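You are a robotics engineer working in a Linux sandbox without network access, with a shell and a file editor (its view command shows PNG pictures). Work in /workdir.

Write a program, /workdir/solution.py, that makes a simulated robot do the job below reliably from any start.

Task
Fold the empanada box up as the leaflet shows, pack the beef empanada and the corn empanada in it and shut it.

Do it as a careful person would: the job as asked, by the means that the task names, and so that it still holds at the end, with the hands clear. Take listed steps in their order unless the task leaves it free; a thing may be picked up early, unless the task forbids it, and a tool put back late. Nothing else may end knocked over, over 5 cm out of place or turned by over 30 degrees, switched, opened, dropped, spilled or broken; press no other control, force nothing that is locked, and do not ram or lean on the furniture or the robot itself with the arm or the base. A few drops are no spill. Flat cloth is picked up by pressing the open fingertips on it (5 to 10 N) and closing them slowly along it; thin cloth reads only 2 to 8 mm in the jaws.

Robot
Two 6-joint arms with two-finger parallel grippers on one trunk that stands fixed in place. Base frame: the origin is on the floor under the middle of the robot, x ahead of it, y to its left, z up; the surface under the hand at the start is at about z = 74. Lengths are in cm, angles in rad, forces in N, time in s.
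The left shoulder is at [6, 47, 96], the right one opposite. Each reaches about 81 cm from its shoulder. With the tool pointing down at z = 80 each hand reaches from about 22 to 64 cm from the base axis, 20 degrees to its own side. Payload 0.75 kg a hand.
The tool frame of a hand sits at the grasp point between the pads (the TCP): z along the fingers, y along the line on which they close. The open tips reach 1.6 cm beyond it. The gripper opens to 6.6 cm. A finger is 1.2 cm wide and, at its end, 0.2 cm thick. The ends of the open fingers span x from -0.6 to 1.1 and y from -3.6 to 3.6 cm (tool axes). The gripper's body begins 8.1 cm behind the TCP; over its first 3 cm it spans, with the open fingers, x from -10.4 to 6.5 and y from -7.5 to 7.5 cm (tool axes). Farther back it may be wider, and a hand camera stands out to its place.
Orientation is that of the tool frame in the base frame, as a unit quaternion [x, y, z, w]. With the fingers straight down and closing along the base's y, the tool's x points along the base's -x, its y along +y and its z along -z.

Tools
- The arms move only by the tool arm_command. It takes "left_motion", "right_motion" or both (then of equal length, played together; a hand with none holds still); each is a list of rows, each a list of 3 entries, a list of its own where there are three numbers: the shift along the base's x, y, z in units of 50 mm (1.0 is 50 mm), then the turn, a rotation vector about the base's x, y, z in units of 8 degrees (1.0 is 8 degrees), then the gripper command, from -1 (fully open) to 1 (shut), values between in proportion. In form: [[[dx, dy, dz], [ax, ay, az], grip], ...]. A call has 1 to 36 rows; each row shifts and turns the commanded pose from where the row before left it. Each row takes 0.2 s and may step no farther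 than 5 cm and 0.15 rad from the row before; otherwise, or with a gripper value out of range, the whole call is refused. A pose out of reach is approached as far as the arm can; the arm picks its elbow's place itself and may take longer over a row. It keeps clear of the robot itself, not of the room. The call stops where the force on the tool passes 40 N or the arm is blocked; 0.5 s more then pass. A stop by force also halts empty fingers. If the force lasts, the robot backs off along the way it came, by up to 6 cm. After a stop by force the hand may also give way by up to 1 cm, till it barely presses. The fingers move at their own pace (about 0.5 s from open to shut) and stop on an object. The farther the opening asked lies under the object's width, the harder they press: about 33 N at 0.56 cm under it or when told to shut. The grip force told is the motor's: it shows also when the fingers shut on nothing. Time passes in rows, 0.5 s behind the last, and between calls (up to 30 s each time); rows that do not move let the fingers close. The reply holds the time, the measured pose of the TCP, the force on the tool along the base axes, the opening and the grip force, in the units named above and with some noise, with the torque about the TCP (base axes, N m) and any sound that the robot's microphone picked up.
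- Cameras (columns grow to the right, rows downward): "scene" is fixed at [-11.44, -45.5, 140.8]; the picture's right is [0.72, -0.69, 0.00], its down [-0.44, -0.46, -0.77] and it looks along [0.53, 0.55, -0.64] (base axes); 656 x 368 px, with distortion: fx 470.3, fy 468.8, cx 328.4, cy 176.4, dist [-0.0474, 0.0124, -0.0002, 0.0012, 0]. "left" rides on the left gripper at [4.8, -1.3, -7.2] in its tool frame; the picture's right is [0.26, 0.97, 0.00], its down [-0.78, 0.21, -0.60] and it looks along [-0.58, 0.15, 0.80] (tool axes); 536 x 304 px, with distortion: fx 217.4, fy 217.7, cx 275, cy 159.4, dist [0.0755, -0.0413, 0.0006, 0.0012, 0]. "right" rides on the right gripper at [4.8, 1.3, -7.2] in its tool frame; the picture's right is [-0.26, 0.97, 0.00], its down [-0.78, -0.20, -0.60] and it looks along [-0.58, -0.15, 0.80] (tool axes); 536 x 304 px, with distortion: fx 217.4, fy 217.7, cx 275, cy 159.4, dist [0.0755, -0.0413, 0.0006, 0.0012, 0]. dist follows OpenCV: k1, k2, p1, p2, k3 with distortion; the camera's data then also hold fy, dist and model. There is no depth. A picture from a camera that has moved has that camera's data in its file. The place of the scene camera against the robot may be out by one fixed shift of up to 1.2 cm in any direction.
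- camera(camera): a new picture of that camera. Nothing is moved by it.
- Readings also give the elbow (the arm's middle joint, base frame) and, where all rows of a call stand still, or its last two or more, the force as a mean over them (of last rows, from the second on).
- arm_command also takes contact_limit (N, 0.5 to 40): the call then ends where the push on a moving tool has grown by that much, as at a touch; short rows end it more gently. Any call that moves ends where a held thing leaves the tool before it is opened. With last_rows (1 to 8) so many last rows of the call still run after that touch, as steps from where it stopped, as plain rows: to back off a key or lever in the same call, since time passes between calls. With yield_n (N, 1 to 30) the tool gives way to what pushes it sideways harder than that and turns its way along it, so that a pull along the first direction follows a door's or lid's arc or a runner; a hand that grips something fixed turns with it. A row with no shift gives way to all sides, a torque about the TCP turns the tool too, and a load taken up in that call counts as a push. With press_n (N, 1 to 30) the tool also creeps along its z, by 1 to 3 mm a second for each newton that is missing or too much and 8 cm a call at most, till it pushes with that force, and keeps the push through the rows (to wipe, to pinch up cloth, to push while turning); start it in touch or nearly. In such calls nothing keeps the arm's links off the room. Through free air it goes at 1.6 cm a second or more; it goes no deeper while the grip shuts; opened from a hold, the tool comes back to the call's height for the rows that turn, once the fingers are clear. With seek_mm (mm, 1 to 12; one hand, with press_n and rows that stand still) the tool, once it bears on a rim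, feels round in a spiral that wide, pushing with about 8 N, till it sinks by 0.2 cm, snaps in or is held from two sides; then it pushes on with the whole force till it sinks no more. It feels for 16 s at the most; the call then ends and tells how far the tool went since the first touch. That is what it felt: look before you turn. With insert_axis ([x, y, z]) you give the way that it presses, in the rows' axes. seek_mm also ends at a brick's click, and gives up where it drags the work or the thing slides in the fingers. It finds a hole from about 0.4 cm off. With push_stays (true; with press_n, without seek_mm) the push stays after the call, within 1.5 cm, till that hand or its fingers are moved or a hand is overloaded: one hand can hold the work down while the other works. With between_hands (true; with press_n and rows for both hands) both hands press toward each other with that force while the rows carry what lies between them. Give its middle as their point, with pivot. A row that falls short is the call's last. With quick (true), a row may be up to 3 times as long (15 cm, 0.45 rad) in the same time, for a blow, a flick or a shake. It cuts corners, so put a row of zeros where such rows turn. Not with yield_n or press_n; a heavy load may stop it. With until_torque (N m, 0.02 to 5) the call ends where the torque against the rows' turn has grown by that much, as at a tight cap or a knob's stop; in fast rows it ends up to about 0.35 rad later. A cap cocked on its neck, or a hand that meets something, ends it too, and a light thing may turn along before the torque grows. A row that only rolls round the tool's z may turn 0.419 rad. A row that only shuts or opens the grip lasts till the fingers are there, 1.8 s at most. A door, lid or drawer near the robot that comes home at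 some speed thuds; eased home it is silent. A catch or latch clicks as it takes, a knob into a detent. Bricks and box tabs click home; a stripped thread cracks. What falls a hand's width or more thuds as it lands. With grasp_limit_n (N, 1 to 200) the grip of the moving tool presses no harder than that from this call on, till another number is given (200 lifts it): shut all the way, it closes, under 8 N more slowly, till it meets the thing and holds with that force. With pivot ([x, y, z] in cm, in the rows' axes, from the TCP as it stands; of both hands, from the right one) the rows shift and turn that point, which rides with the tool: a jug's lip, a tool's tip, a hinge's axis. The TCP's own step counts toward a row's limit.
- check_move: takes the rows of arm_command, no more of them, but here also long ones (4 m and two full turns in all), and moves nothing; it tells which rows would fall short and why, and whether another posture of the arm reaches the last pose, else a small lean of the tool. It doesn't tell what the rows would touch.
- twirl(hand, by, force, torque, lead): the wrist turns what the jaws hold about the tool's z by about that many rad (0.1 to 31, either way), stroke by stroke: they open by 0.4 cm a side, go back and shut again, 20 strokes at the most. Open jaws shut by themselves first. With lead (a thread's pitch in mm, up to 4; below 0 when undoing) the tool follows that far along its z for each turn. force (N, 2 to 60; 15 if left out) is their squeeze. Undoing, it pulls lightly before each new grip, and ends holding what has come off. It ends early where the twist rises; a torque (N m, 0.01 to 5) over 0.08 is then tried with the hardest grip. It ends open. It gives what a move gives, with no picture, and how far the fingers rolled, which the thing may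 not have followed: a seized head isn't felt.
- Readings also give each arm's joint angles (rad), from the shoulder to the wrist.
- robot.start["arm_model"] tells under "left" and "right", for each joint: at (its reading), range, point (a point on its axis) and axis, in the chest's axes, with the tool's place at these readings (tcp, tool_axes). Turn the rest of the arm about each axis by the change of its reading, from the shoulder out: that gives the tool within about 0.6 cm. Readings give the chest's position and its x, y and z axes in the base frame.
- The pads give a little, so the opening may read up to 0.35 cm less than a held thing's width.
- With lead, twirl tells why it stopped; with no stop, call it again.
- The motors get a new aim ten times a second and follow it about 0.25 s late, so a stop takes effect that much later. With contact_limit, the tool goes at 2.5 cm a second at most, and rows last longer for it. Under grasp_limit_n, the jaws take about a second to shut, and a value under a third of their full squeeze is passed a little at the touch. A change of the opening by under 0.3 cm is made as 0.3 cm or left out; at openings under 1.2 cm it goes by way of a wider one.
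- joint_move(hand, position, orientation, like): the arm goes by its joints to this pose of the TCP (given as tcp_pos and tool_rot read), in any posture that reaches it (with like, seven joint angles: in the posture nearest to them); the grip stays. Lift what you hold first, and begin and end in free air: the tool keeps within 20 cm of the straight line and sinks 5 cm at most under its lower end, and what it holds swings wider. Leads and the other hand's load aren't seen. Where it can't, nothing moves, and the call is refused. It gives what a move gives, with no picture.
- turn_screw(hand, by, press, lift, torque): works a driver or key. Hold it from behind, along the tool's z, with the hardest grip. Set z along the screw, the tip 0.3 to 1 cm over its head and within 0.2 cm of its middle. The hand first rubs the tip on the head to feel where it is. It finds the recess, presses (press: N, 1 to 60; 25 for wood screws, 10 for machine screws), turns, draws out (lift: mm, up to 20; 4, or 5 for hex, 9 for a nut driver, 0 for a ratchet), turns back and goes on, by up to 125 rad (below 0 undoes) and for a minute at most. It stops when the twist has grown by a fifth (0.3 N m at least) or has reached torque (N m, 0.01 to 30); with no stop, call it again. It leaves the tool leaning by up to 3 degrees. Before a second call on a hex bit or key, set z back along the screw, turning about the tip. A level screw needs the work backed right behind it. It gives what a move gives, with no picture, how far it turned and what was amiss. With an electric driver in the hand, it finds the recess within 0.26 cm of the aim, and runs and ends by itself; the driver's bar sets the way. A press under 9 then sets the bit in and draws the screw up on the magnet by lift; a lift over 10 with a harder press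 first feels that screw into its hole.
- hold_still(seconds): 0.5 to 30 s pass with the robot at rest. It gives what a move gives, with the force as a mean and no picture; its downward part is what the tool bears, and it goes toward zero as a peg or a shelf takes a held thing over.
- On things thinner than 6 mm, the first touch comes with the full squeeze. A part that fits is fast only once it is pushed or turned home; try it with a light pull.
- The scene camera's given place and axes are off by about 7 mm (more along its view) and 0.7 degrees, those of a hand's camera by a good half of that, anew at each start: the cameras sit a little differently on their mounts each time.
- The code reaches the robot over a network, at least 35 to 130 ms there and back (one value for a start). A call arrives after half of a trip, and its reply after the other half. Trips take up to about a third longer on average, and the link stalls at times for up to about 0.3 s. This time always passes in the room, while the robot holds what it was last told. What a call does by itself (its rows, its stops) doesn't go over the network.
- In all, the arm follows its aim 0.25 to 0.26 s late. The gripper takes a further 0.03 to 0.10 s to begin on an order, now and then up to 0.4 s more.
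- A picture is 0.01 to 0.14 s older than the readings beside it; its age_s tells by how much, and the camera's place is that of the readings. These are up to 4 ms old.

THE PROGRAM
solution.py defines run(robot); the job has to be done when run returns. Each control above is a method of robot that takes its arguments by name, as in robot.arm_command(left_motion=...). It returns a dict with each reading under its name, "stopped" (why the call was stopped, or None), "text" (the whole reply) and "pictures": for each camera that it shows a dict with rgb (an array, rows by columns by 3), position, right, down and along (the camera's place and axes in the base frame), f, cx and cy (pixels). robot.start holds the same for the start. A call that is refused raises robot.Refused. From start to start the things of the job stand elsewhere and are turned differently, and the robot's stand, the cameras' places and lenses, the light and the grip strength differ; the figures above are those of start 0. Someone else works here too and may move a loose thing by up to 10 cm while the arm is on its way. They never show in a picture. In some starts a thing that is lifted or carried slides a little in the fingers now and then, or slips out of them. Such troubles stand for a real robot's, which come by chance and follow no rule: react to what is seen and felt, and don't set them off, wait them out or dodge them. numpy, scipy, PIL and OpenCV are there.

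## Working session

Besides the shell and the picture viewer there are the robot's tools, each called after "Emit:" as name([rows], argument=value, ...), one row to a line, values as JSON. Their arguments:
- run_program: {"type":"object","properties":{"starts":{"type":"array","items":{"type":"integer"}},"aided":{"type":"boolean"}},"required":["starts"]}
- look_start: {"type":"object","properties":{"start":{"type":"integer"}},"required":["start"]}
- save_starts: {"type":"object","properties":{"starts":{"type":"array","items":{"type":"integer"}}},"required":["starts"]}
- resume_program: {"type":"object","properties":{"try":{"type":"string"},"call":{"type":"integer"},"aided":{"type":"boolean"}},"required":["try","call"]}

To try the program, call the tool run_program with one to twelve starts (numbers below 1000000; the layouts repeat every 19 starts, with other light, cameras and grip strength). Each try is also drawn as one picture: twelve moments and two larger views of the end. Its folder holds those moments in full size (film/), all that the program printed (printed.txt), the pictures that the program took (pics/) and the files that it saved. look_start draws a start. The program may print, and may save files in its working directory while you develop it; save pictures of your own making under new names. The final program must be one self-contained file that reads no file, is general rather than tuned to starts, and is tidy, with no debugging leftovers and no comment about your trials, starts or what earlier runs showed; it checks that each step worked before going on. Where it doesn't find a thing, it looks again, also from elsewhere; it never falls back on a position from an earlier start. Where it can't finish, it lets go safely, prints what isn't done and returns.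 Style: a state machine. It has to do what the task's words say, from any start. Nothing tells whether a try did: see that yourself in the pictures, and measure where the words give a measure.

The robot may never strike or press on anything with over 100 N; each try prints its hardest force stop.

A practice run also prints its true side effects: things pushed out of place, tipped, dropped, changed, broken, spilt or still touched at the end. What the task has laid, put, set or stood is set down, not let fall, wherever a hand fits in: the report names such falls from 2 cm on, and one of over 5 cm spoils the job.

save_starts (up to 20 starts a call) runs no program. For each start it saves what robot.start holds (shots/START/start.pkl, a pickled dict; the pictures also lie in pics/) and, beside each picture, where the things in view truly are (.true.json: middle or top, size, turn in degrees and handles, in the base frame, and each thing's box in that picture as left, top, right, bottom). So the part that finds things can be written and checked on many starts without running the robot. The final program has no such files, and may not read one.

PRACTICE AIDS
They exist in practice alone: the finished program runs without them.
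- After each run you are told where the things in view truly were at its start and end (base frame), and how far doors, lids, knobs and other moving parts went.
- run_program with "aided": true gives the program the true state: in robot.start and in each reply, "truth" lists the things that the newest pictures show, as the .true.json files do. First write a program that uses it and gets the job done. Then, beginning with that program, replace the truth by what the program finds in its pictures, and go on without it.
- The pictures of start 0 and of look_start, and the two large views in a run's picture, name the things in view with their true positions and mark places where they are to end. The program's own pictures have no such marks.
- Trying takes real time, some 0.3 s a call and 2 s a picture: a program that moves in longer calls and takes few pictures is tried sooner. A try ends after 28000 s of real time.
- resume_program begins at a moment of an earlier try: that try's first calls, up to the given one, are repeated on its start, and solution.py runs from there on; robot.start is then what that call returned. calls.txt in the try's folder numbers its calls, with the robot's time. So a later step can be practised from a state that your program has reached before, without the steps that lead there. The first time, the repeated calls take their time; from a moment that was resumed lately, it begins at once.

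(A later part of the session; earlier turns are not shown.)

```bash
cd /workdir && cat src/j_main.py src/e_plan.py devtools.py
```

```text
# ---------------------------------------------------------------- the job, state by state

class GiveUp(Exception):
    """A step has failed too often."""


def let_go(rig):
    """Take the load off both hands, open them, and draw them back out of the box."""
    for arm in sorted(rig.arms.values(), key=lambda arm: arm.push[2], reverse=True):
        gap = min(max(arm.gap, arm.opening + 2.0), OPEN) if arm.opening > 0.08 else arm.gap
        for way in (-arm.aim()[1][:, 2], UP) if norm(arm.aim()[0] - PARKED[arm.hand]) > 3 else ():
            try:
                rig.play(Path(arm).to(gap=gap, push=ZERO, rows=3).by(6 * way, step=1.0))
                break
            except Trouble:
                continue
    rig.squeeze = FULL_SQUEEZE
    for _ in range(2):
        for arm in rig.arms.values():
            try:
                park(rig, arm)
            except Trouble:
                continue


class Packer:
    """The state machine. Each state does one piece of work, or finds that none is left, and names the next state."""

    WORK = {'survey': 'find the box', 'sides': 'fold up the sides', 'ears': 'fold in the ears',
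            'front': 'lock the front wall', 'lid': 'lift the lid', 'wings': 'fold the wings',
            'flap': 'fold the flap and raise the back wall', 'pack': 'pack the empanadas', 'shut': 'shut the box'}
    MOST_TRIES, MOST_TROUBLES, GOOD_ENOUGH = 5, 8, 0.55

    def __init__(self, robot):
        self.rig, self.state = Rig(robot), 'survey'
        self.tries, self.troubles, self.started = Counter(), Counter(), set()
        self.doubtful, self.packed = None, []

    def run(self):
        while self.state != 'done':
            try:
                self.state = self.step()
            except (Trouble, GiveUp, self.rig.robot.Refused) as trouble:
                print(f'{self.state}: {trouble}')
                let_go(self.rig)
                self.troubles[self.state] += 1
                if isinstance(trouble, GiveUp) or self.troubles[self.state] >= self.MOST_TROUBLES:
                    left = list(self.WORK)[list(self.WORK).index(self.state):]
                    print('Not done:', ', '.join(self.WORK[state] for state in left))
                    return
                self.doubtful = (self.doubtful or []) if self.state != 'survey' else None
                self.rig.wary = not isinstance(trouble, Moved)
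        park(self.rig, *self.rig.arms.values())
        print('The box is folded, packed and shut.')

    def step(self):
        self.look_again()
        return getattr(self, self.state)()

    def look_again(self):
        """Look at the box, if anything has happened to it since the last look."""
        if self.doubtful is not None:
            before = self.rig.belief.pose
            inspect(self.rig, self.doubtful)
            self.rig.wary |= norm(self.rig.belief.pose - before) > 1.5
            self.doubtful = None

    def short_of(self, name, degrees):
        """Whether a hinge is still short of an angle; a little less will do after each try."""
        return self.rig.belief.angle(name) < degrees - 3 * self.tries[name]

    def choose(self, jobs, also=None):
        """The job that is easiest now, with its stance; first moves the box if none is easy enough."""
        rig = self.rig

        def best(pose, least=0.0):
            options = [(*stance, job) for job in jobs for stance in [job.stance(rig, pose, least)] if stance]
            return max(options, key=lambda option: option[0], default=(0,))

        def suits(pose, least):
            score = best(pose, least)[0]
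            return min(score, 0.5 + 0.5 * (also.stance(rig, pose) or (0,))[0]) if score and also else score

        for _ in range(3):
            score = best(rig.belief.pose)[0]
            move = score < self.GOOD_ENOUGH and plan_move(rig, suits, score + 0.15 * (score > 0), jobs[0].home)
            if not move:
                break
            self.doubtful = []
            move_box(rig, *move)
            self.look_again()
        score, *stance = best(rig.belief.pose)
        if not score:
            raise Trouble(f'the hands cannot get at the {jobs[0].name}')
        return stance

    def do(self, *jobs, also=None):
        *stance, job = self.choose(jobs, also)
        if self.tries[job.name] >= self.MOST_TRIES:
            raise GiveUp(f'the {job.name} does not come right')
        try:
            job.run(self.rig, *stance)
        except NoWay:
            self.rig.dead_ends.append((job.name, *stance[:2], self.rig.belief.pose))
            raise
        finally:
            self.doubtful = job.watched
        self.tries[job.name] += 1
        self.rig.wary = True
        self.look_again()
        return job

    def survey(self):
        survey(self.rig)
        return 'sides'

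    def sides(self):
        angles = self.rig.belief.angles
        jobs = [Fold('side' + end, angles) for end in '+-' if end in self.started and self.short_of('side' + end, 77)]
        jobs += [SideStart(ear + end, angles) for end in '+-' if end not in self.started
                 for ear in ('back ear', 'front ear')]
        if not jobs:
            self.tries -= Counter({name: self.MOST_TRIES for name in NAMES if 'ear' in name})
            return 'ears'
        job = self.do(*jobs)
        if isinstance(job, SideStart):
            self.started.add(job.name[-1])
        elif self.rig.belief.angle(job.name) < 20:
            self.started.remove(job.name[-1])
        return 'sides'

    def ears(self):
        jobs = [Ear(ear + end, self.rig.belief.angles) for ear, least in (('front ear', 62), ('back ear', 81))
                for end in '+-' if self.short_of(ear + end, least)]
        if not jobs:
            return 'front'
        self.do(*jobs)
        return 'ears'

    def front(self):
        if self.rig.belief.angle('front') > 78 and self.rig.belief.angle('inner') > 80:
            return 'lid'
        self.do(FrontRoll(self.rig.belief.angles))
        return 'front'

    def lid(self):
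        if self.rig.belief.angle('back') + self.rig.belief.angle('lid') > 30:
            return 'wings'
        self.do(LidLift(self.rig.belief.angles))
        return 'lid'

    def wings(self):
        jobs = [(WingTwist if self.rig.belief.angle(name) < 55 else WingPinch)(name, self.rig.belief.angles)
                for name in ('wing+', 'wing-') if self.short_of(name, 96)]
        if not jobs:
            return 'flap'
        self.do(*jobs)
        return 'wings'

    def flap(self):
        self.do(FlapTwist(self.rig.belief.angles))
        return 'pack' if self.rig.belief.angle('back') + self.rig.belief.angle('lid') > 50 else 'flap'

    def loose_pastry(self):
        """An empanada that is not in the tray yet."""
        rig = self.rig
        board = [] if rig.room.board is None else [rig.room.board]
        for spot in (*board, *LOOKOUTS['right'], rig.belief.pose - (0, 12, 0)):
            view = look_down(rig, rig.right, spot)
            if board:
                pose, score = locate_board(rig.belief, [view], board[0], (12, 12, 0.5))
                rig.room.board = pose if score > 0.55 else rig.room.board
            for pose in find_pastries(rig, view):
                if not in_tray(rig, pose):
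                    return pose
        raise Trouble('no empanada was found')

    def pack(self):
        rig = self.rig
        if self.tries['empanada'] or self.troubles['pack']:
            view = look_down(rig, rig.right, rig.belief.pose)
            self.packed = [pose for pose in find_pastries(rig, view) if in_tray(rig, pose)]
        good = [pose for pose in self.packed if well_packed(rig, pose)]
        if len(good) == 2:
            return 'shut'
        askew = [pose for pose in self.packed if not well_packed(rig, pose)]
        pastry = askew[0] if askew else self.loose_pastry()
        taken = [np.sign(rig.on_box(vec(*pose[:2], TABLE))[0]) for pose in good + askew[1:]]
        job = Pack(rig, pastry, [half for half in (1, -1) if half not in taken])
        if askew and not job.stance(rig, rig.belief.pose):
            if len(self.packed) == 2:
                return 'shut'
            job = Pack(rig, self.loose_pastry(), [-np.sign(rig.on_box(vec(*pastry[:2], TABLE))[0])])
        self.do(job, also=Shut())
        return 'pack'

    def shut(self):
        self.do(Shut())
        back, lid = self.rig.belief.angle('back'), self.rig.belief.angle('lid')
        return 'done' if back > 76 and back + lid > 173 else 'shut'


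def run(robot):
    Packer(robot).run()


# ---------------------------------------------------------------- choosing where the hands go
# Scores are 0 at the limit of what can be done and 1 where it is comfortable.

OTHER = {'left': 'right', 'right': 'left'}
HOLD_FORCE = 23.0


def on_table(pose):
    """Origin and axes of a box at pose (x, y, yaw)."""
    return vec(pose[0], pose[1], TABLE), turn_z(pose[2])


def tool_keys(stops):
    """Tool poses and gaps from stops that each give a point, the tool's axes, its pivot at that point, and the gap."""
    return [(point - R @ pivot, R, gap) for point, R, pivot, gap in stops]


class Poses:
    """Tool poses in the box frame; the last axis runs over the moments of one stroke."""

    def __init__(self, strokes):
        self.p, self.R, self.gap = (vec([[key[k] for key in keys] for keys in strokes]) for k in range(3))
        self.balls = hand_balls(self.p, self.R, self.gap)
        self.above_table = (self.balls[..., 2] - RADII)[..., BODY].min((1, 2))

    def comfort(self, rig, hand, pose, spare=0.0, among=slice(None)):
        """How well an arm reaches each stroke and keeps clear of the room, with the box at `pose`."""
        origin, axes = on_table(pose)
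        q = rig.belief.joints(hand, origin + self.p[among] @ axes.T, axes @ self.R[among], sag=False)
        score = np.minimum((joint_margin(q).min(-1) - 0.02 - spare) / 0.12, self.above_table[among] / 1.5)
        score[(np.abs(np.diff(q, axis=1)) > np.pi).any((1, 2))] = -1
        near = score > 0
        gaps = rig.room.clearance(origin + self.balls[among][near] @ axes.T) - RADII
        score[near] = np.minimum(score[near], (gaps.min((1, 2)) - 0.5) / 2.5)
        return score


class Hold:
    """Fingertips pressed on a spot of the box."""

    force, entry = HOLD_FORCE, 3 * UP

    def __init__(self, spot, R, lean, gap):
        self.spot, self.R, self.lean, self.gap = spot, R, lean, gap
        self.pivot = TIP - 0.5 * EX * np.sign(np.round(R[2, 0], 2))
        self.keys = tool_keys([(spot, R, self.pivot, gap)])


def clear_of(holds, standing):
    balls = Poses([hold.keys for hold in holds]).balls[:, 0]
    free = (cKDTree(standing).query(balls)[0] - RADII).min(1) > 0.7
    return [hold for hold, ok in zip(holds, free) if ok]


def holds_on(panels, standing):
    """Ways to press both open fingertips on these flat panels, clear of the standing ones."""
    outlines = [OUTLINE[INDEX[name]] for name in panels]
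    spots = vec([(x, y, 2 * HALF) for x in np.arange(-9.9, 10, 3.3) for y in np.arange(-15.3, 26, 2.9)])
    holds = []
    for heading in rad(np.arange(0, 360, 30)):
        toward = turn_z(heading) @ EX
        across = np.cross(toward, UP)
        rim = spots[:, None, :2] + vec([a * 4.2 * across + b * 0.9 * toward for a in (1, -1) for b in (1, -1)])[:, :2]
        inside = (np.min([beyond_outline(outline, rim) for outline in outlines], 0) < 0).all(1)
        for lean in (-18, 5, 20, 31, 40):
            R = tool_axes(leaning(toward, lean), -across)
            holds += [Hold(spot, R, lean, OPEN) for spot in spots[inside]]
    return clear_of(holds, standing)


def holds_from_behind(standing):
    """Ways to press the shut fingertips on the floor, reaching in between the back ears."""
    return clear_of([Hold(vec(x, y, 2 * HALF), tool_axes(leaning(turn_z(rad(skew)) @ -EY, lean), closing), lean, 0)
                     for x in (-2, 0, 2) for y in (2, 3.5, 5) for skew in range(-45, 46, 15) for lean in (20, 31, 40)
                     for closing in (np.cross(turn_z(rad(skew)) @ EY, UP), -np.cross(turn_z(rad(skew)) @ EY, UP), UP, -UP)],
                    standing)


class Job:
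    """A step done by one hand while the other presses the box on the table.

    A subclass gives `ways` to do it, their `keys` (tool poses) and `load` (the twist on the holding hand), and the
    `outcome`: the angles at which it leaves hinges, of which the `watched` ones are to be looked at afterwards.
    """

    home, outcome, watched = vec(39, 25, np.pi), {}, ()

    def prepare(self, holds):
        self.holds = holds
        self.work = Poses([self.keys(way) for way in self.ways])
        self.hold = Poses([hold.keys for hold in holds])
        gaps = apart(self.hold.balls[:, -1], RADII, self.work.balls.reshape(len(self.ways), -1, 3),
                     np.tile(RADII, self.work.p.shape[1])).T
        spots = vec([hold.spot for hold in holds])
        twist = vec([self.load(way, spots) for way in self.ways])
        self.together = np.minimum((gaps - 1.0) / 3.0, (125 - twist) / 70)
        self.liking = (vec([self.like(way) for way in self.ways])[:, None] - twist / 500
                       - vec([abs(hold.lean) for hold in holds]) / 400)

    def like(self, way):
        return 0.0

    def stance(self, rig, pose, least=0.0):
        """The best (score, working hand, way, hold) with the box at `pose`; None if all score under `least`."""
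        best = None
        for hand in SIGN:
            work = self.work.comfort(rig, hand, pose)
            for name, arm, way, spot in rig.dead_ends:
                if (name, arm) == (self.name, hand) and way in self.ways and norm((pose - spot) * [1, 1, 15]) < 2.5:
                    work[self.ways.index(way)] = 0
            ways = np.flatnonzero(work > least)
            holds = np.flatnonzero((self.together[ways] > least).any(0))
            if len(holds) == 0:
                continue
            hold = self.hold.comfort(rig, OTHER[hand], pose, 0.06, holds)
            score = np.minimum(np.minimum(work[ways, None], hold), self.together[np.ix_(ways, holds)])
            liked = np.where(score > least, np.minimum(score, 1) + self.liking[np.ix_(ways, holds)], -np.inf)
            i, j = np.unravel_index(liked.argmax(), liked.shape)
            if score[i, j] > least and (best is None or liked[i, j] > best[0]):
                best = (liked[i, j], min(score[i, j], 1), hand, self.ways[ways[i]], self.holds[holds[j]])
        return best and best[1:]

    def run(self, rig, hand, way, hold):
        arm, holder = rig.arms[hand], rig.arms[OTHER[hand]]
        park(rig, arm)
        rig.approach(holder, hold.spot + hold.entry, hold.R, hold.pivot, hold.gap)
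        check_box(rig, holder)
        rig.play(rig.path(holder).to(hold.spot + hold.entry / 5, hold.R).to(hold.spot, push=-hold.force * UP, rows=4))
        rig.approach(arm, *self.hover(way))
        check_box(rig, arm)
        self.perform(rig, arm, holder, way)
        rig.belief.expect_angles(self.outcome)
        park(rig, arm)
        rig.play(rig.path(holder).to(push=ZERO, rows=2).by(4 * UP))
"development only: logging, snapshots, truth"
import sys,os,glob,pickle,types,time,re,traceback
def load(parts=None):
    m=types.ModuleType('sol'); sys.modules['sol']=m
    for f in sorted(glob.glob('/workdir/src/[a-y]_*.py')): exec(compile(open(f).read(),f,'exec'),m.__dict__)
    return m
S=load(); globals().update({k:v for k,v in S.__dict__.items() if not k.startswith('__')})
TN={'front':'front wall','top':'wall top','inner':'inner wall','back':'back wall','lid':'lid','flap':'lid flap','side+':'right side','side-':'left side','front ear+':'right front ear','front ear-':'left front ear','back ear+':'right back ear','back ear-':'left back ear','wing+':'right lid wing','wing-':'left lid wing'}
SH={'front':'F','top':'T','inner':'I','back':'B','lid':'L','flap':'Fl','side+':'S+','side-':'S-','front ear+':'Ef+','front ear-':'Ef-','back ear+':'Eb+','back ear-':'Eb-','wing+':'W+','wing-':'W-'}
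r1=lambda x,n=1:np.round(np.asarray(x,float),n).tolist()
class Spy:
    "wraps the robot: counts calls, keeps the newest truth, logs"
    def __init__(s,robot,n=0): s._r=robot; s.n=n; s.start=robot.start; s.Refused=robot.Refused; s.T={}; s.last={}; s.t=0; s.f=open('log.txt','w'); s.note(robot.start); s.tag=''; s.t=0
    def note(s,r):
        s.fresh={t['name']:t for t in r.get('truth',[]) or []}; s.T.update(s.fresh); s.t=r.get('time_s',s.t)
    def log(s,*a): print(*a,file=s.f,flush=True)
    def ang(s,n): return s.T.get('empanada box '+TN[n],{}).get('now',0)
    def pose(s): b=s.T['empanada box']; return b['centre'][0],b['centre'][1],rad(b['yaw'])
    def state(s,names=None):
        b=s.fresh.get('empanada box'); o=f"{b['centre'][0]},{b['centre'][1]},{b['yaw']:.0f}"+(f" z{b['centre'][2]-74.15:.1f}" if b['centre'][2]>74.25 else '')+(f" t{b['tilt']}" if b['tilt'] else '') if b else 'box?'
        last=s.last; now={n:(lambda a:round(a,1) if abs(a)<6 and abs(a)>0.45 else round(a))(s.fresh['empanada box '+t]['now']) for n,t in TN.items() if 'empanada box '+t in s.fresh}
        s.last={**last,**now}; return o+' '+' '.join(f'{SH[n]}={a}' for n,a in now.items() if a!=last.get(n,0))
    def __getattr__(s,k):
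        def call(**kw):
            r=getattr(s._r,k)(**kw); s.n+=1; s.note(r); return r
        return call
def sheet(ims,cols,path='/workdir/v/a.png'):
    h,w=ims[0].shape[:2]; ims=[cv2.resize(i,(w,h)) for i in ims]
    while len(ims)%cols: ims.append(np.zeros_like(ims[0]))
    cv2.imwrite(path,np.vstack([np.hstack(ims[i:i+cols]) for i in range(0,len(ims),cols)]))
def draw(view,m,sc=1):
    im=cv2.resize(view.rgb[...,::-1].astype(np.uint8),None,fx=sc,fy=sc,interpolation=cv2.INTER_CUBIC)
    if m is not None:
        for uv,k,ok,h in zip(m.pixels,m.kind,m.matched,m.hidden):
            if ok or not h: cv2.circle(im,tuple(np.round((uv+0.5)*sc-0.5).astype(int).tolist()),1,[(0,255,0),(255,255,0),(255,0,255)][k] if ok else (0,0,255),-1)
    return im
def light(view):
    if view is None: return None
    v=View.__new__(View); v.__dict__.update({k:view.__dict__[k] for k in ('R','t','focal','centre','size','covered','mount','camera','joints')}); return v
class DevRig(Rig):
    def __init__(s,robot,n=0):
        s.spy=Spy(robot,n); super().__init__(s.spy); s.log=s.spy.log; s.keep=True
    def play(s,*paths,tag='',**kw):
        err=None
        try: super().play(*paths,**kw)
        except Trouble as e: err=e
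        if isinstance(err,NoWay):
            for p in paths:
                q=s.belief.joints(p.arm.hand,vec([k[0] for k in p.keys]),vec([k[1] for k in p.keys]),sag=False); m=joint_margin(q); k=m.argmin(); s.log('NOWAY',p.arm.hand,k,len(m),r1(q[k],2),r1(p.keys[k][0]))
        o=f'{s.spy.n} {tag or sys._getframe(1).f_code.co_name}'
        if o.endswith('travel') and not err: return
        for p in paths:
            a=p.arm; P,R=a.pose(); P2,R2=a.aim(); e=(P+R@a.pivot-P2-R2@a.pivot)@p.axes
            o+=f" |{a.hand[0]} e{r1(e,2)} {deg(norm(rotvec(R@R2.T))):.1f} F{r1(vec(s.reply[a.hand+'_ft_force'])@p.axes,0)}".replace('.0,',',').replace('.0]',']').replace(', ',',')+(f" o{a.opening}/{s.reply[a.hand+'_finger_force']:.0f}" if a.opening<6.5 and a.opening>0.03 else '')
        ex=[l for l in s.reply['text'].split('\n') if l and not l.startswith(('time_s','left_','right_','chest','left joints','right joints','stops so far'))]
        s.log(o,'|',s.spy.state(),*ex,*([f'TROUBLE {err}'] if err else []))
        if err: raise err
    def send(s,keys):
        d=super().send(keys)
        if d is not None: s.log(s.spy.n,'STOP at key',d,s.reply['stopped'],s.spy.state())
        return d
    def wait(s,t): super().wait(t); s.log(s.spy.n,'wait',s.spy.state())
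    def jump(s,arm,q): s.log(s.spy.n,'JUMP',arm.hand,r1(arm.q-q,3)); super().jump(arm,q)
    def view(s,camera,picture=None):
        if picture is None:
            picture=s.robot.camera(camera=camera)['pictures'][camera]
        v=super().view(camera,picture); v.n=s.spy.n
        pickle.dump(dict(pic=picture,camera=camera,joints=getattr(v,'joints',None),mount=getattr(v,'mount',None),belief=s.belief,room=s.room,hands={h:(a.q,a.opening) for h,a in s.arms.items()},truth=s.spy.fresh,T=s.spy.T),open(f'v{v.n:03d}_{camera}.pkl','wb'))
        cv2.imwrite(f'p{v.n:03d}_{camera}.png',picture['rgb'][:,:,::-1])
        return v
    def errors(s):
        b=s.belief; t=s.spy.T.get('empanada box')
        if not t: return f'box{r1(b.pose[:2])},{deg(b.pose[2]):.0f} '+' '.join(f'{SH[n]}~{b.angle(n):.0f}' for n in TN if abs(b.angle(n))>4)
        return f"err{r1(b.pose[:2]-t['centre'][:2])},{deg(wrap(b.pose[2]-rad(t['yaw']))):.1f} "+' '.join(f'{SH[n]}~{b.angle(n):.0f}({s.spy.ang(n):.0f})' for n in TN if abs(b.angle(n)-s.spy.ang(n))>4)

ORIG={k:getattr(S,k) for k in ('match_box','inspect','check_box','move_box','find_pastries','survey')}
def hook(g):
    def match(belief,view,guess=None):
        p0=belief.pose; ok=ORIG['match_box'](belief,view,guess); m=view.marks; d=belief.pose-p0
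        if m is not None and hasattr(m,'pixels'): cv2.imwrite(f'p{view.n:03d}_{view.camera}.png',draw(view,m))
        g.log(' ',view.n,'fit',view.camera[0],'ok' if ok else 'BAD',f'{m.matched.sum()}/{(~m.hidden).sum()}' if m is not None else '',f'd{r1(d[:2],2)},{deg(d[2]):.1f}'); return ok
    def told(name):
        def call(rig,*a):
            t=time.process_time()
            try: return ORIG[name](rig,*a)
            finally: g.log(g.spy.n,name.upper(),g.errors(),'|',g.spy.state(),f'cpu{time.process_time()-t:.0f}')
        return call
    def move(rig,h,route):
        g.log(f'MOVE {h.hand} {"press" if h.pressed else "grip"} {r1(h.point)} to {r1(route[-1][:2])},{deg(route[-1][2]):.0f} in {len(route)}'); return ORIG['move_box'](rig,h,route)
    def past(rig,view):
        f=ORIG['find_pastries'](rig,view); g.log(' ',view.n,'pastries',[(r1(p[:2]),round(deg(p[2]))) for p in f],'true',[(t['centre'],t['yaw']) for n,t in g.spy.fresh.items() if n.endswith('empanada')]); return f
    S.match_box=match; S.move_box=move; S.find_pastries=past
    for k in ('inspect','check_box','survey'): setattr(S,k,told(k))
class Halt(BaseException): pass
class DevPacker(Packer):
    def __init__(s,robot,resume=None,stop=None,rig=None):
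        S.Rig=lambda r:(rig or DevRig)(r,resume[1] if resume else 0); super().__init__(robot); g=s.rig; hook(g); s.snaps={}; s.stop=stop
        if resume:
            s.snaps={k:v for k,v in pickle.load(open(glob.glob(f'/workdir/runs/{resume[0]}*')[0]+'/snaps.pkl','rb')).items() if k<=resume[1]}
            own,rg=pickle.loads(s.snaps[resume[1]]); s.__dict__.update(own); g.spy.T=rg.pop('T'); g.__dict__.update(rg); g.left,g.right=g.arms['left'],g.arms['right']; g.read(robot.start)
            for a in g.arms.values(): g.jump(a,a.aim_q)
    def snap(s):
        g=s.rig
        for a in g.arms.values(): a.view=light(a.view)
        s.snaps[g.spy.n]=pickle.dumps(({k:v for k,v in s.__dict__.items() if k not in('rig','snaps','stop')},dict(T=g.spy.T,**{k:getattr(g,k) for k in ('belief','room','wary','clicks','squeeze','arms')})))
        pickle.dump(s.snaps,open('snaps.pkl','wb'))
    def step(s):
        s.rig.log(f'== {s.rig.spy.n} {s.state} t={s.rig.spy.t:.0f} wall={time.time()-T0:.0f} cpu={time.process_time():.0f}'); s.snap()
        if s.stop and s.stop(s): raise Halt
        try: return super().step()
        except (Trouble,GiveUp) as e: s.rig.log(f'!! {s.state}: {type(e).__name__} {e} @',*(f.name for f in traceback.extract_tb(e.__traceback__)[2:])); raise
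    def choose(s,jobs,also=None):
        t=time.process_time(); r=super().choose(jobs,also); hand,way,hold,job=r; b=s.rig.belief
        s.rig.log(f'JOB {type(job).__name__} {job.name} {job.stance(s.rig,b.pose)[0]:.2f} {hand} {way} hold',hold and (r1(hold.spot[:2]),hold.lean),f'at {r1(b.pose[:2])},{deg(b.pose[2]):.0f} cpu{time.process_time()-t:.0f}'); return r
T0=time.time()
def drive(robot,resume=None,stop=None,rig=None,fix=None):
    p=DevPacker(robot,resume,stop,rig); fix and fix(p)
    try: p.run()
    except Halt: pass
    except Exception: p.rig.log(traceback.format_exc()); raise
    p.rig.log(f'END {p.state} t={p.rig.spy.t:.0f} wall={time.time()-T0:.0f} cpu={time.process_time():.0f}'); return p
```

```bash
cd /workdir && cat src/a_geom.py src/i_pack.py src/h_move.py
```

```text
import copy
import re
from collections import Counter

import cv2
import numpy as np
from scipy.sparse import coo_matrix
from scipy.sparse.csgraph import dijkstra
from scipy.spatial import cKDTree
from scipy.spatial.distance import cdist
from scipy.spatial.transform import Rotation

# ---------------------------------------------------------------- geometry (cm, rad, N)

TABLE = 74.0
rad, deg, norm = np.radians, np.degrees, np.linalg.norm


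def vec(*values):
    return np.array(values[0] if len(values) == 1 else values, float)


EX, EY, UP = np.eye(3)
ZERO = np.zeros(3)


def turn(rotvec):
    return Rotation.from_rotvec(rotvec).as_matrix()


def rotvec(matrix):
    return Rotation.from_matrix(matrix).as_rotvec()


def turn_z(angle):
    return turn(np.multiply.outer(angle, UP))


def turn_y(angle):
    return turn(np.multiply.outer(angle, EY))


def wrap(angle):
    return (angle + np.pi) % (2 * np.pi) - np.pi


def unit(v):
    return v / (norm(v, axis=-1, keepdims=True) + 1e-12)


def apply(matrices, vectors):
    return np.einsum('...ij,...j->...i', matrices, vectors)


def tool_axes(along, closing):
    """Tool orientation with the fingers along `along`, closing as near to `closing` as can be."""
    z = unit(vec(along))
    y = unit(closing - z * np.dot(closing, z))
    return np.column_stack([np.cross(y, z), y, z])


def leaning(toward, degrees):
    """Direction of fingers that point down and, by so many degrees, toward a level direction."""
    return np.sin(rad(degrees)) * unit(vec(toward)) - np.cos(rad(degrees)) * UP


# ---------------------------------------------------------------- the arms

SIGN = {'left': -1.0, 'right': 1.0}
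UPPER_ARM, FOREARM, HAND_LENGTH, ELBOW_BEND = 30.586, 30.0, 19.98, 0.1962
JOINT_LOW = vec(-3.0, -1.75, 0.1, -2.9, 0.2, -2.98)
JOINT_HIGH = vec(3.0, 1.19, 3.0, 2.9, 2.15, 2.98)
JOINT_SPARE = vec(0.1, 0.03, 0.05, 0.2, 0.1, 0.14)
JOINT_STIFFNESS = vec(50, 265, 227, 78, 37, 10.4)
OPEN = 6.6
TIP = vec(0.35, 0, 1.78)


def finger(side, gap=OPEN):
    """The end of one finger's inner face in the tool frame."""
    return TIP + side * gap / 2 * EY


def shoulder(hand):
    return vec(6.01, -47 * SIGN[hand], 96.0)


def linkage(hand, q):
    """Tool position and orientation, and a point and the direction of each joint's axis."""
    s, base = SIGN[hand], shoulder(hand)
    waist = turn_z(s * q[0])
    elbow = base + waist @ turn_y(q[1] + ELBOW_BEND)[:, 2] * UPPER_ARM
    forearm = waist @ turn_y(q[1] + q[2])
    wrist = elbow + forearm[:, 2] * FOREARM
    rolled = forearm @ turn_z(s * q[3])
    tool = rolled @ turn_y(q[4]) @ turn_z(s * q[5])
    points = vec(base, base, elbow, wrist, wrist, wrist)
    axes = vec(s * UP, waist[:, 1], waist[:, 1], s * forearm[:, 2], rolled[:, 1], s * tool[:, 2])
    return wrist + tool[:, 2] * HAND_LENGTH, tool, points, axes


def inverse(hand, p, R):
    """Joint angles for tool poses (any number of them); NaN where the wrist is out of reach."""
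    s = SIGN[hand]
    w = p - R[..., 2] * HAND_LENGTH - shoulder(hand)
    heading, level = np.arctan2(w[..., 1], w[..., 0]), np.hypot(w[..., 0], w[..., 1])
    span, slope = np.hypot(level, w[..., 2]), np.arctan2(level, w[..., 2])
    with np.errstate(invalid='ignore'):
        upper = slope - np.arccos((UPPER_ARM**2 + span**2 - FOREARM**2) / (2 * UPPER_ARM * span))
        fore = slope + np.arccos((FOREARM**2 + span**2 - UPPER_ARM**2) / (2 * FOREARM * span))
    c, n = np.cos(heading)[..., None], np.sin(heading)[..., None]
    outward, across = c * R[..., 0, :] + n * R[..., 1, :], c * R[..., 1, :] - n * R[..., 0, :]
    c, n = np.cos(fore)[..., None], np.sin(fore)[..., None]
    normal, along = c * outward - n * R[..., 2, :], n * outward + c * R[..., 2, :]
    return np.stack([s * heading, upper - ELBOW_BEND, fore - upper + ELBOW_BEND,
                     s * np.arctan2(across[..., 2], normal[..., 2]),
                     np.arccos(np.clip(along[..., 2], -1, 1)),
                     s * np.arctan2(along[..., 1], -along[..., 0])], -1)


def joint_margin(q, spare=0.0):
    return np.nan_to_num(np.minimum(q - JOINT_LOW, JOINT_HIGH - q) + spare, nan=-1).min(-1)


def gravity_torques(hand, q):
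    _, tool, points, axes = linkage(hand, q)
    base, elbow, wrist = points[0], points[2], points[3]
    masses = ((0.79, base + 0.7 * (elbow - base), 2), (0.73, elbow + 0.6 * (wrist - elbow), 3),
              (0.85, wrist + 7.5 * tool[:, 2], 6))
    torques = np.zeros(6)
    for mass, centre, n in masses:
        torques[:n] += mass * 0.0981 * (np.cross(centre - points[:n], -UP) * axes[:n]).sum(1)
    return torques


# ---------------------------------------------------------------- the box
# Box frame: origin on the table under the floor's middle, y from the front wall to the lid.
# Panels that come in pairs end in '+' or '-', by the sign of their x.

HALF = 0.15


def both_halves(half):
    return half + [(-x, y) for x, y in half[::-1]]


def blank_panels():
    """Each panel's parent, a point of its hinge, the way out from the hinge, and its flat outline."""
    panels = {
        'floor': (None, (0, 0), (0, 0), both_halves([(8.15, -7.65), (8.15, 7.65)])),
        'front': ('floor', (0, -7.65), (0, -1), both_halves([(8.15, -12.15), (8.15, -7.65)])),
        'top': ('front', (0, -12.15), (0, -1), both_halves([(7.8, -12.85), (7.8, -12.15)])),
        'inner': ('top', (0, -12.85), (0, -1), both_halves([(7.53, -17.17), (7.8, -12.85)])),
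        'back': ('floor', (0, 7.65), (0, 1), both_halves([(8.15, 7.65), (8.15, 12.15)])),
        'lid': ('back', (0, 12.15), (0, 1), both_halves([(7.72, 12.15), (7.72, 26.45)])),
        'flap': ('lid', (0, 26.45), (0, 1), both_halves([(7.12, 26.45), (5.97, 30.03)]))}
    for s, end in ((1, '+'), (-1, '-')):
        pairs = {
            'side': ('floor', (8.15, 0), (1, 0), [(8.15, -7.32), (12.62, -7.32), (12.62, 7.32), (8.15, 7.32)]),
            'front ear': ('side' + end, (10.4, -7.32), (0, -1),
                          [(8.35, -7.32), (8.35, -13.14), (11.4, -13.14), (12.4, -11.3), (12.4, -7.32)]),
            'back ear': ('side' + end, (10.4, 7.32), (0, 1),
                         [(8.35, 7.32), (12.45, 7.32), (12.45, 10.5), (11.4, 12.4), (8.35, 12.4)]),
            'wing': ('lid', (7.72, 20.5), (1, 0), [(7.72, 12.58), (9.45, 13.65), (10.55, 15.15),
                                                   (11.37, 16.75), (11.37, 24.25), (7.72, 25.75)])}
        for name, (parent, hinge, out, outline) in pairs.items():
            panels[name + end] = (parent, (s * hinge[0], hinge[1]), (s * out[0], out[1]),
                                  [(s * x, y) for x, y in outline[::s]])
    return panels


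PANELS = blank_panels()
NAMES = list(PANELS)
INDEX = {name: i for i, name in enumerate(NAMES)}
COUNT = len(NAMES)
PARENT = [INDEX.get(PANELS[name][0], -1) for name in NAMES]
HINGE = vec([[*PANELS[name][1], HALF] for name in NAMES])
OUT = vec([[*PANELS[name][2], 0] for name in NAMES])
AXIS = np.cross(OUT, UP)
OUTLINE = [vec(PANELS[name][3]) for name in NAMES]
WIDTH = vec([((OUTLINE[i] - HINGE[i, :2]) @ OUT[i, :2]).max() for i in range(COUNT)])


def ancestors(i):
    return [i] + ancestors(PARENT[i]) if i > 0 else []


MOVED_BY = np.array([[j in ancestors(i) for j in range(COUNT)] for i in range(COUNT)])


def panel_frames(angles):
    """Each panel's turn and shift from its flat place, in the box frame."""
    R, t = turn(AXIS * angles[:, None]), np.zeros((COUNT, 3))
    for i in range(1, COUNT):
        k = PARENT[i]
        R[i] = R[k] @ R[i]
        t[i] = R[k] @ HINGE[i] + t[k] - R[i] @ HINGE[i]
    return R, t


def beyond_outline(outline, xy):
    """How far points lie outside a convex, anticlockwise outline (negative inside)."""
    edges = np.roll(outline, -1, 0) - outline
    normals = unit(np.column_stack([edges[:, 1], -edges[:, 0]]))
    return (xy @ normals.T - (outline * normals).sum(1)).max(-1)


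def first_panel(frames, eye, rays, skip=None):
    """The first panel that each ray meets (-1 for none), and how far along the ray."""
    nearest, panel = np.full(len(rays), np.inf), np.full(len(rays), -1)
    for i, (R, t) in enumerate(zip(*frames)):
        origin, d = (eye - t) @ R, rays @ R
        s = (HALF - origin[2]) / np.where(np.abs(d[:, 2]) < 1e-9, 1e-9, d[:, 2])
        hit = (s > 0) & (s < nearest) & (beyond_outline(OUTLINE[i], origin[:2] + s[:, None] * d[:, :2]) < 0)
        if skip is not None:
            hit &= skip != i
        nearest[hit], panel[hit] = s[hit], i
    return panel, nearest


def edge_samples(spacing=0.55):
    """Points along all panel edges: panel, hinge there (-1 on a cut edge), place, direction, way out."""
    rows = []
    for i, outline in enumerate(OUTLINE):
        joined = [j for j in range(COUNT) if i == PARENT[j] or j == PARENT[i]]
        for a, b in zip(outline, np.roll(outline, -1, 0)):
            along, n = unit(b - a), max(1, int(norm(b - a) / spacing))
            out = vec(along[1], -along[0])
            for p in a + np.outer((np.arange(n) + 0.5) / n, b - a):
                hinges = [max(i, j) for j in joined if beyond_outline(OUTLINE[j], p + 0.05 * out) < 0]
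                rows.append((i, hinges[0] if hinges else -1, *p, HALF, *along, 0, *out, 0))
    rows = vec(rows)
    return rows[:, 0].astype(int), rows[:, 1].astype(int), rows[:, 2:5], rows[:, 5:8], rows[:, 8:11]


EDGE_PANEL, EDGE_HINGE, EDGE_POINT, EDGE_ALONG, EDGE_OUT = edge_samples()


# ---------------------------------------------------------------- packing

PASTRY_HALF, PASTRY_WAIST = vec(4.7, 2.2), 1.1
BOARD_TOP, FLOOR_TOP = 0.8, 2 * HALF
PASTRY_GRIP, CARRY_HEIGHT = 4.0, 6.6


def in_tray(rig, pose):
    return beyond_rectangle(pose, rig.belief.pose, vec(8.0, 7.5)) < 0


def support(rig, pose):
    """How high above the table a thing rests there."""
    if in_tray(rig, pose):
        return FLOOR_TOP
    return BOARD_TOP * (rig.room.board is not None and beyond_rectangle(pose, rig.room.board, BOARD_HALF) < 0)


def find_pastries(rig, view):
    """Poses (x, y, yaw) of the empanadas that a view shows, the browner one, which is the beef, first."""
    R, eye = rig.belief.camera(view)
    found = []
    for contour in cv2.findContours(view.pastry, cv2.RETR_EXTERNAL, cv2.CHAIN_APPROX_NONE)[0]:
        rays, height = view.rays(contour[:, 0], R), BOARD_TOP
        if len(rays) < 30 or rays[:, 2].max() > -0.2:
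            continue
        for _ in range(2):
            rim = (eye + rays * (TABLE + height + PASTRY_WAIST - eye[2]) / rays[:, 2:])[:, :2]
            moments = cv2.moments(cv2.convexHull(rim.astype(np.float32)))
            yaw = 0.5 * np.arctan2(2 * moments['mu11'], moments['mu20'] - moments['mu02'])
            axes = turn_z(yaw)[:2, :2]
            low, high = (rim @ axes).min(0), (rim @ axes).max(0)
            pose = vec(*axes @ (low + high) / 2, yaw)
            height = support(rig, pose)
        if (np.abs(high - low - 2 * PASTRY_HALF) < (2.4, 1.7)).all() and rig.room.inside_table(pose) > 0:
            inside = cv2.drawContours(np.zeros_like(view.pastry), [contour], 0, 1, -1) > 0
            found.append((np.median(view.pink[inside]), pose))
    return [pose for _, pose in sorted(found, key=lambda pair: -pair[0])]


def well_packed(rig, pose):
    """Whether an empanada lies in the tray clear of where the wings and the flap come down."""
    x, y, _ = rig.on_box(placed(pose, vec([[4.5, 0, 0], [-4.5, 0, 0], [0, 2.1, 0], [0, -2.1, 0]]))).T
    return np.abs(x).max() < 6.8 and y.min() > -5.8 and y.max() < 7.2


class Pack:
    """The right hand takes an empanada by its flanks and sets it down in one half of the tray.

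    A way is the tool's lean along the empanada and across it, its side, and the empanada's place and turn in the tray.
    """

    name, home, watched = 'empanada', Shut.home, None
    BESIDE, BEHIND = 3.2, 0.6

    def __init__(self, rig, pastry, halves):
        self.pastry, self.height = pastry, support(rig, pastry)
        ways = [(lean, roll, side, half, end) for lean in (0, 12, -12, 22, -22, 32, -32) for roll in (0, 8, -8, 15, -15)
                for side in (1, -1) for half in halves for end in (1, -1) if half * end * roll <= 0]
        picks, places = (Poses([tool_keys([(*pose(way, lift), TIP, OPEN) for lift in (0, 6)]) for way in ways])
                         for pose in (self.grip, self.place))
        origin, axes = self.frame()
        q = rig.belief.joints('right', origin + picks.p @ axes.T, axes @ picks.R, sag=False)
        balls, card = origin + picks.balls @ axes.T, cKDTree(standing_points(rig.belief.angles))
        body = np.minimum(rig.clearance(balls[:, :, BODY]), card.query(places.balls[:, :, BODY])[0]) - RADII[BODY]
        fingers = card.query(rig.on_box(balls))[0] - RADII
        self.ease = np.min([(joint_margin(q).min(1) + 0.01) / 0.07, body.min((1, 2)) / 2, fingers.min((1, 2)) + 0.7], 0)
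        self.ways, self.places = ways, places
        self.liking = -vec([abs(way[0]) / 300 + abs(way[1]) / 30 for way in ways])

    def grip(self, way, lift=0.0):
        """The fingertips' place and the tool's axes in the empanada's own frame."""
        lean, roll = rad(way[:2])
        return ((0.3 + 0.5 * abs(np.sin(lean)) + 2.1 * abs(np.sin(roll)) + lift) * UP,
                turn(roll * EX) @ tool_axes(leaning(EX, way[0]), way[2] * EY))

    def place(self, way, lift=0.0):
        point, R = self.grip(way, lift)
        return point + vec(way[3] * self.BESIDE, self.BEHIND, FLOOR_TOP), turn_z(way[4] * np.pi / 2) @ R

    def stance(self, rig, pose, least=0.0):
        """The best (score, hand, way, no hold) with the box at `pose`; None if all score under `least`."""
        ways = np.flatnonzero(self.ease > least)
        if len(ways) == 0 or abs(wrap(pose[2])) > rad(65):
            return None
        score = np.minimum(np.minimum(self.ease[ways], 1), self.places.comfort(rig, 'right', pose, among=ways))
        best = np.where(score > least, score + self.liking[ways], -np.inf).argmax()
        return (score[best], 'right', self.ways[ways[best]], None) if score[best] > least else None

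    def frame(self):
        origin, axes = on_table(self.pastry)
        return origin + self.height * UP, axes

    def take(self, rig, arm, way):
        """Look at the empanada from just above, and grip it gently."""
        (origin, axes), (point, R) = self.frame(), self.grip(way)
        rig.travel(arm, origin + axes @ (point - R @ (TIP + vec(-2, 0, 9))), axes @ R)
        seen = [pose for pose in find_pastries(rig, rig.view(arm.hand)) if norm((pose - self.pastry)[:2]) < 3]
        if not seen or abs(wrap(2 * (seen[0][2] - self.pastry[2]))) > 0.8:
            raise Moved('the empanada is not where it was')
        self.pastry = vec(*seen[0][:2], self.pastry[2] + wrap(2 * (seen[0][2] - self.pastry[2])) / 2)
        path = Path(arm, *self.frame()).to(*self.grip(way, 5), TIP)
        rig.play(path.to(*self.grip(way, abs(way[1]) / 45), step=0.8))
        rig.squeeze = PASTRY_GRIP
        rig.play(Path(arm, *self.frame()).to(*self.grip(way), gap=0, rows=3).to(rows=7))
        self.check_hold(arm)
        rig.play(Path(arm, *self.frame()).to(*self.grip(way, CARRY_HEIGHT - self.height), step=0.8), holding=True)

    @staticmethod
    def check_hold(arm):
        if not 2.5 < arm.opening < 5.8:
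            raise Trouble('the empanada is not in the fingers')

    def swing(self, rig, arm, way, frame, point, R):
        """Carry the empanada to a pose in a frame, its underside all the way just higher than the walls."""
        goal = rig.belief.joints(arm.hand, frame[0] + frame[1] @ (point - R @ TIP), frame[1] @ R)
        point, R = self.grip(way)
        underside, path = (ring(PASTRY_HALF, 2) - point) @ R + TIP, Path(arm)
        for q in np.linspace(arm.aim_q, goal, 3 + int(np.abs((goal - arm.aim_q) * [28, 28, 22, 12, 12, 10]).max()))[1:]:
            p, R = rig.belief.tool(arm.hand, q)
            path.put(p + R @ TIP + (TABLE + CARRY_HEIGHT - (p + underside @ R.T)[:, 2].min()) * UP, R)
        rig.play(path.to(rows=2), holding=True)
        self.check_hold(arm)

    def set_down(self, rig, arm, way, frame, pose):
        path = Path(arm, *frame).to(*pose(way, 6)).to(*pose(way, 0.8), step=0.8)
        rig.play(path.to(*pose(way, -0.1), step=0.3).to(rows=2), holding=True)
        rig.play(Path(arm).to(gap=min(arm.opening + 1.2, OPEN), rows=4))
        rig.play(Path(arm, *frame).to(*pose(way, 7), step=1.0).to(gap=OPEN))
        rig.squeeze = FULL_SQUEEZE

    def run(self, rig, hand, way, hold):
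        arm = rig.arms[hand]
        park(rig, rig.arms[OTHER[hand]])
        self.take(rig, arm, way)
        try:
            self.swing(rig, arm, way, on_table(rig.belief.pose), *self.place(way, CARRY_HEIGHT - FLOOR_TOP))
            check_box(rig, arm)
        except Trouble:
            self.check_hold(arm)
            self.swing(rig, arm, way, self.frame(), *self.grip(way, CARRY_HEIGHT - self.height))
            self.set_down(rig, arm, way, self.frame(), self.grip)
            raise
        self.set_down(rig, arm, way, on_table(rig.belief.pose), self.place)


# ---------------------------------------------------------------- moving the box about

CENTROID = vec([[0, 6.4, 0]])
TRUNK_RADIUS, DRAG_FORCE = 17.0, 20.0


class Handle:
    """A way to take the box along: pressing on a flat panel, or gripping a standing side."""

    def __init__(self, hand, point, R, pivot, pressed, cost):
        self.hand, self.point, self.R, self.pivot, self.pressed, self.cost = hand, point, R, pivot, pressed, cost

    def clear_of(self, standing):
        balls = hand_balls(self.point + np.outer((0, 5), UP) - self.R @ self.pivot, self.R, OPEN)[:, BODY]
        return (cKDTree(standing).query(balls)[0] - RADII[BODY]).min() > 1

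    def usable(self, rig, poses):
        """At which box poses the arm reaches this handle and keeps clear of the room."""
        p = placed(poses, (self.point - self.R @ self.pivot)[None])[:, 0]
        R = turn_z(poses[:, 2]) @ self.R
        good = joint_margin(rig.belief.joints(self.hand, p, R, sag=False)) > 0.07
        balls = hand_balls(p[good], R[good], OPEN if self.pressed else 3.0)
        good[good] = ((rig.room.clearance(balls) - RADII).min(1) > 1.2) & (rig.room.inside_table(p[good]) > 4)
        return good


def handles(angles):
    found = []
    for name in ('side+', 'side-'):
        if abs(deg(angles[INDEX[name]]) - 90) < 40:
            found += [Handle(hand, vec(HINGE[INDEX[name], 0], y, 1.8), tool_axes(leaning(EY, lean), side * EX), TIP,
                             False, abs(lean) / 3 + (hand == 'right') * 3)
                      for hand in SIGN for y in (3.5, -3.5) for lean in (0, 25, -25) for side in (1, -1)]
    standing = standing_points(angles)
    if found:
        return [handle for handle in found if handle.clear_of(standing)]
    holds = holds_on(lying_flat(angles, ('floor', 'back', 'lid', 'front', 'side+', 'side-')), standing)
    return [Handle('left', hold.spot, hold.R, hold.pivot, True, hold.lean / 3 + norm(hold.spot - CENTROID) / 2)
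            for hold in holds[::7] if 0 < hold.lean < 30]


class Chart:
    """A grid of box poses round the present one, and which of them are free."""

    def __init__(self, rig, turning):
        self.rig, here = rig, rig.belief.pose
        poses = pose_grid(here, (30, 40, 3.7 * turning), (1.5, 2.0, rad(10)))
        poses = poses[np.abs(poses[:, 0, 0, 0] - 40) < 19][:, np.abs(poses[0, :, 0, 1] - 16) < 31]
        self.shape, self.poses = poses.shape[:3], poses.reshape(-1, 3)
        self.start = norm(self.poses - here, axis=1).argmin()
        card = card_points(rig.belief.angles)[0][:len(EDGE_POINT[::2]):3]
        points = placed(self.poses, card)
        self.room = np.min([rig.room.flat_clearance(points[:, card[:, 2] < 4]).min(1),
                            rig.room.clearance(points[:, card[:, 2] > 3]).min(1, initial=99),
                            norm(points[..., :2], axis=-1).min(1) - TRUNK_RADIUS,
                            rig.room.inside_table(placed(self.poses, CENTROID))[:, 0] - 4], 0)
        self.free = self.room > min(1.2, self.room[self.start] - 0.1)
        index = np.arange(len(self.poses)).reshape(self.shape)
        links = [(index[tuple(slice(max(0, -k), n - max(0, k)) for k, n in zip(step, self.shape))].ravel(),
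                  index[tuple(slice(max(0, k), n - max(0, -k)) for k, n in zip(step, self.shape))].ravel())
                 for step in np.argwhere(np.ones((3, 3, 3)))[:13] - 1]
        self.a, self.b = np.concatenate(links, 1)
        self.length = (norm((self.poses[self.a] - self.poses[self.b]) * [1, 1, 12], axis=1)
                       * (1 + 0.5 * np.clip(4 - self.room[self.a], 0, 4)))

    def costs(self, handle):
        """How far it is to each pose by this handle, and from which pose each is reached."""
        usable = self.free.copy()
        usable[usable] = handle.usable(self.rig, self.poses[usable])
        both = usable[self.a] & usable[self.b]
        graph = coo_matrix((self.length[both], (self.a[both], self.b[both])), (len(usable),) * 2)
        return dijkstra(graph, directed=False, indices=self.start, return_predecessors=True)


def plan_move(rig, suits, least, home):
    """A handle and a route to a pose that `suits` (a scoring function) better than `least`; None if there is none."""
    here = rig.belief.pose
    ways = [handle for handle in handles(rig.belief.angles) if handle.usable(rig, here[None])[0]]
    if not ways:
        return None
    ways = sorted(ways, key=lambda handle: handle.cost)[:14]
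    chart = Chart(rig, not ways[0].pressed)
    costs, parents = (np.array(part) for part in zip(*(chart.costs(handle) for handle in ways)))
    costs += vec([handle.cost for handle in ways])[:, None]
    away = chart.poses - home
    price = (costs.min(0) / 500 + norm(away[:, :2], axis=1) / 100 + np.abs(wrap(away[:, 2])) / 5
             + np.clip(3 - chart.room, 0, 3) / 10)
    best, value = None, -np.inf
    for k in np.argsort(price)[:min(2500, np.isfinite(price).sum())]:
        if 1 - price[k] <= value:
            break
        score = suits(chart.poses[k], max(least, value + price[k]))
        if score > least and score - price[k] > value:
            best, value = k, score - price[k]
    if best is None or best == chart.start:
        return None
    way, route = costs[:, best].argmin(), [best]
    while route[-1] != chart.start:
        route.append(parents[way, route[-1]])
    return ways[way], chart.poses[route[::-1]]


def move_box(rig, handle, route):
    arm, high = rig.arms[handle.hand], 3.5 if handle.pressed else 5.5
    rig.approach(arm, handle.point + high * UP, handle.R, handle.pivot, OPEN)
    check_box(rig, arm)
    if handle.pressed:
        rig.play(rig.path(arm).to(handle.point + 0.6 * UP).to(handle.point, push=-DRAG_FORCE * UP, rows=3))
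    else:
        rig.play(rig.path(arm).to(handle.point + 4 * UP, gap=4.0).to(handle.point, step=1.2).to(gap=0, rows=3))
        if not arm.holds_card():
            raise Trouble('the side is not in the fingers')
    route = route + np.linspace(1, 0, len(route))[:, None] * (rig.belief.pose - route[0])
    for _ in range(2):
        route[1:-1] = (route[:-2] + 2 * route[1:-1] + route[2:]) / 4
    path = Path(arm)
    for before, pose in zip(route, route[1:]):
        origin, axes = on_table(pose)
        push = handle.pressed * DRAG_FORCE * (0.22 * unit((pose - before) * [1, 1, 0]) - UP)
        path.to(origin + axes @ handle.point, axes @ handle.R, push=push, step=1.4)
    path.to(push=-0.7 * handle.pressed * DRAG_FORCE * UP, rows=3)
    rig.play(path, holding=not handle.pressed)
    rig.belief.expect_box(*route[-1], 1.0, 0.05)
    path = rig.path(arm) if handle.pressed else rig.path(arm).to(gap=3.0, rows=3)
    rig.play(path.by(high * UP, push=ZERO, rows=3).to(gap=OPEN))
```

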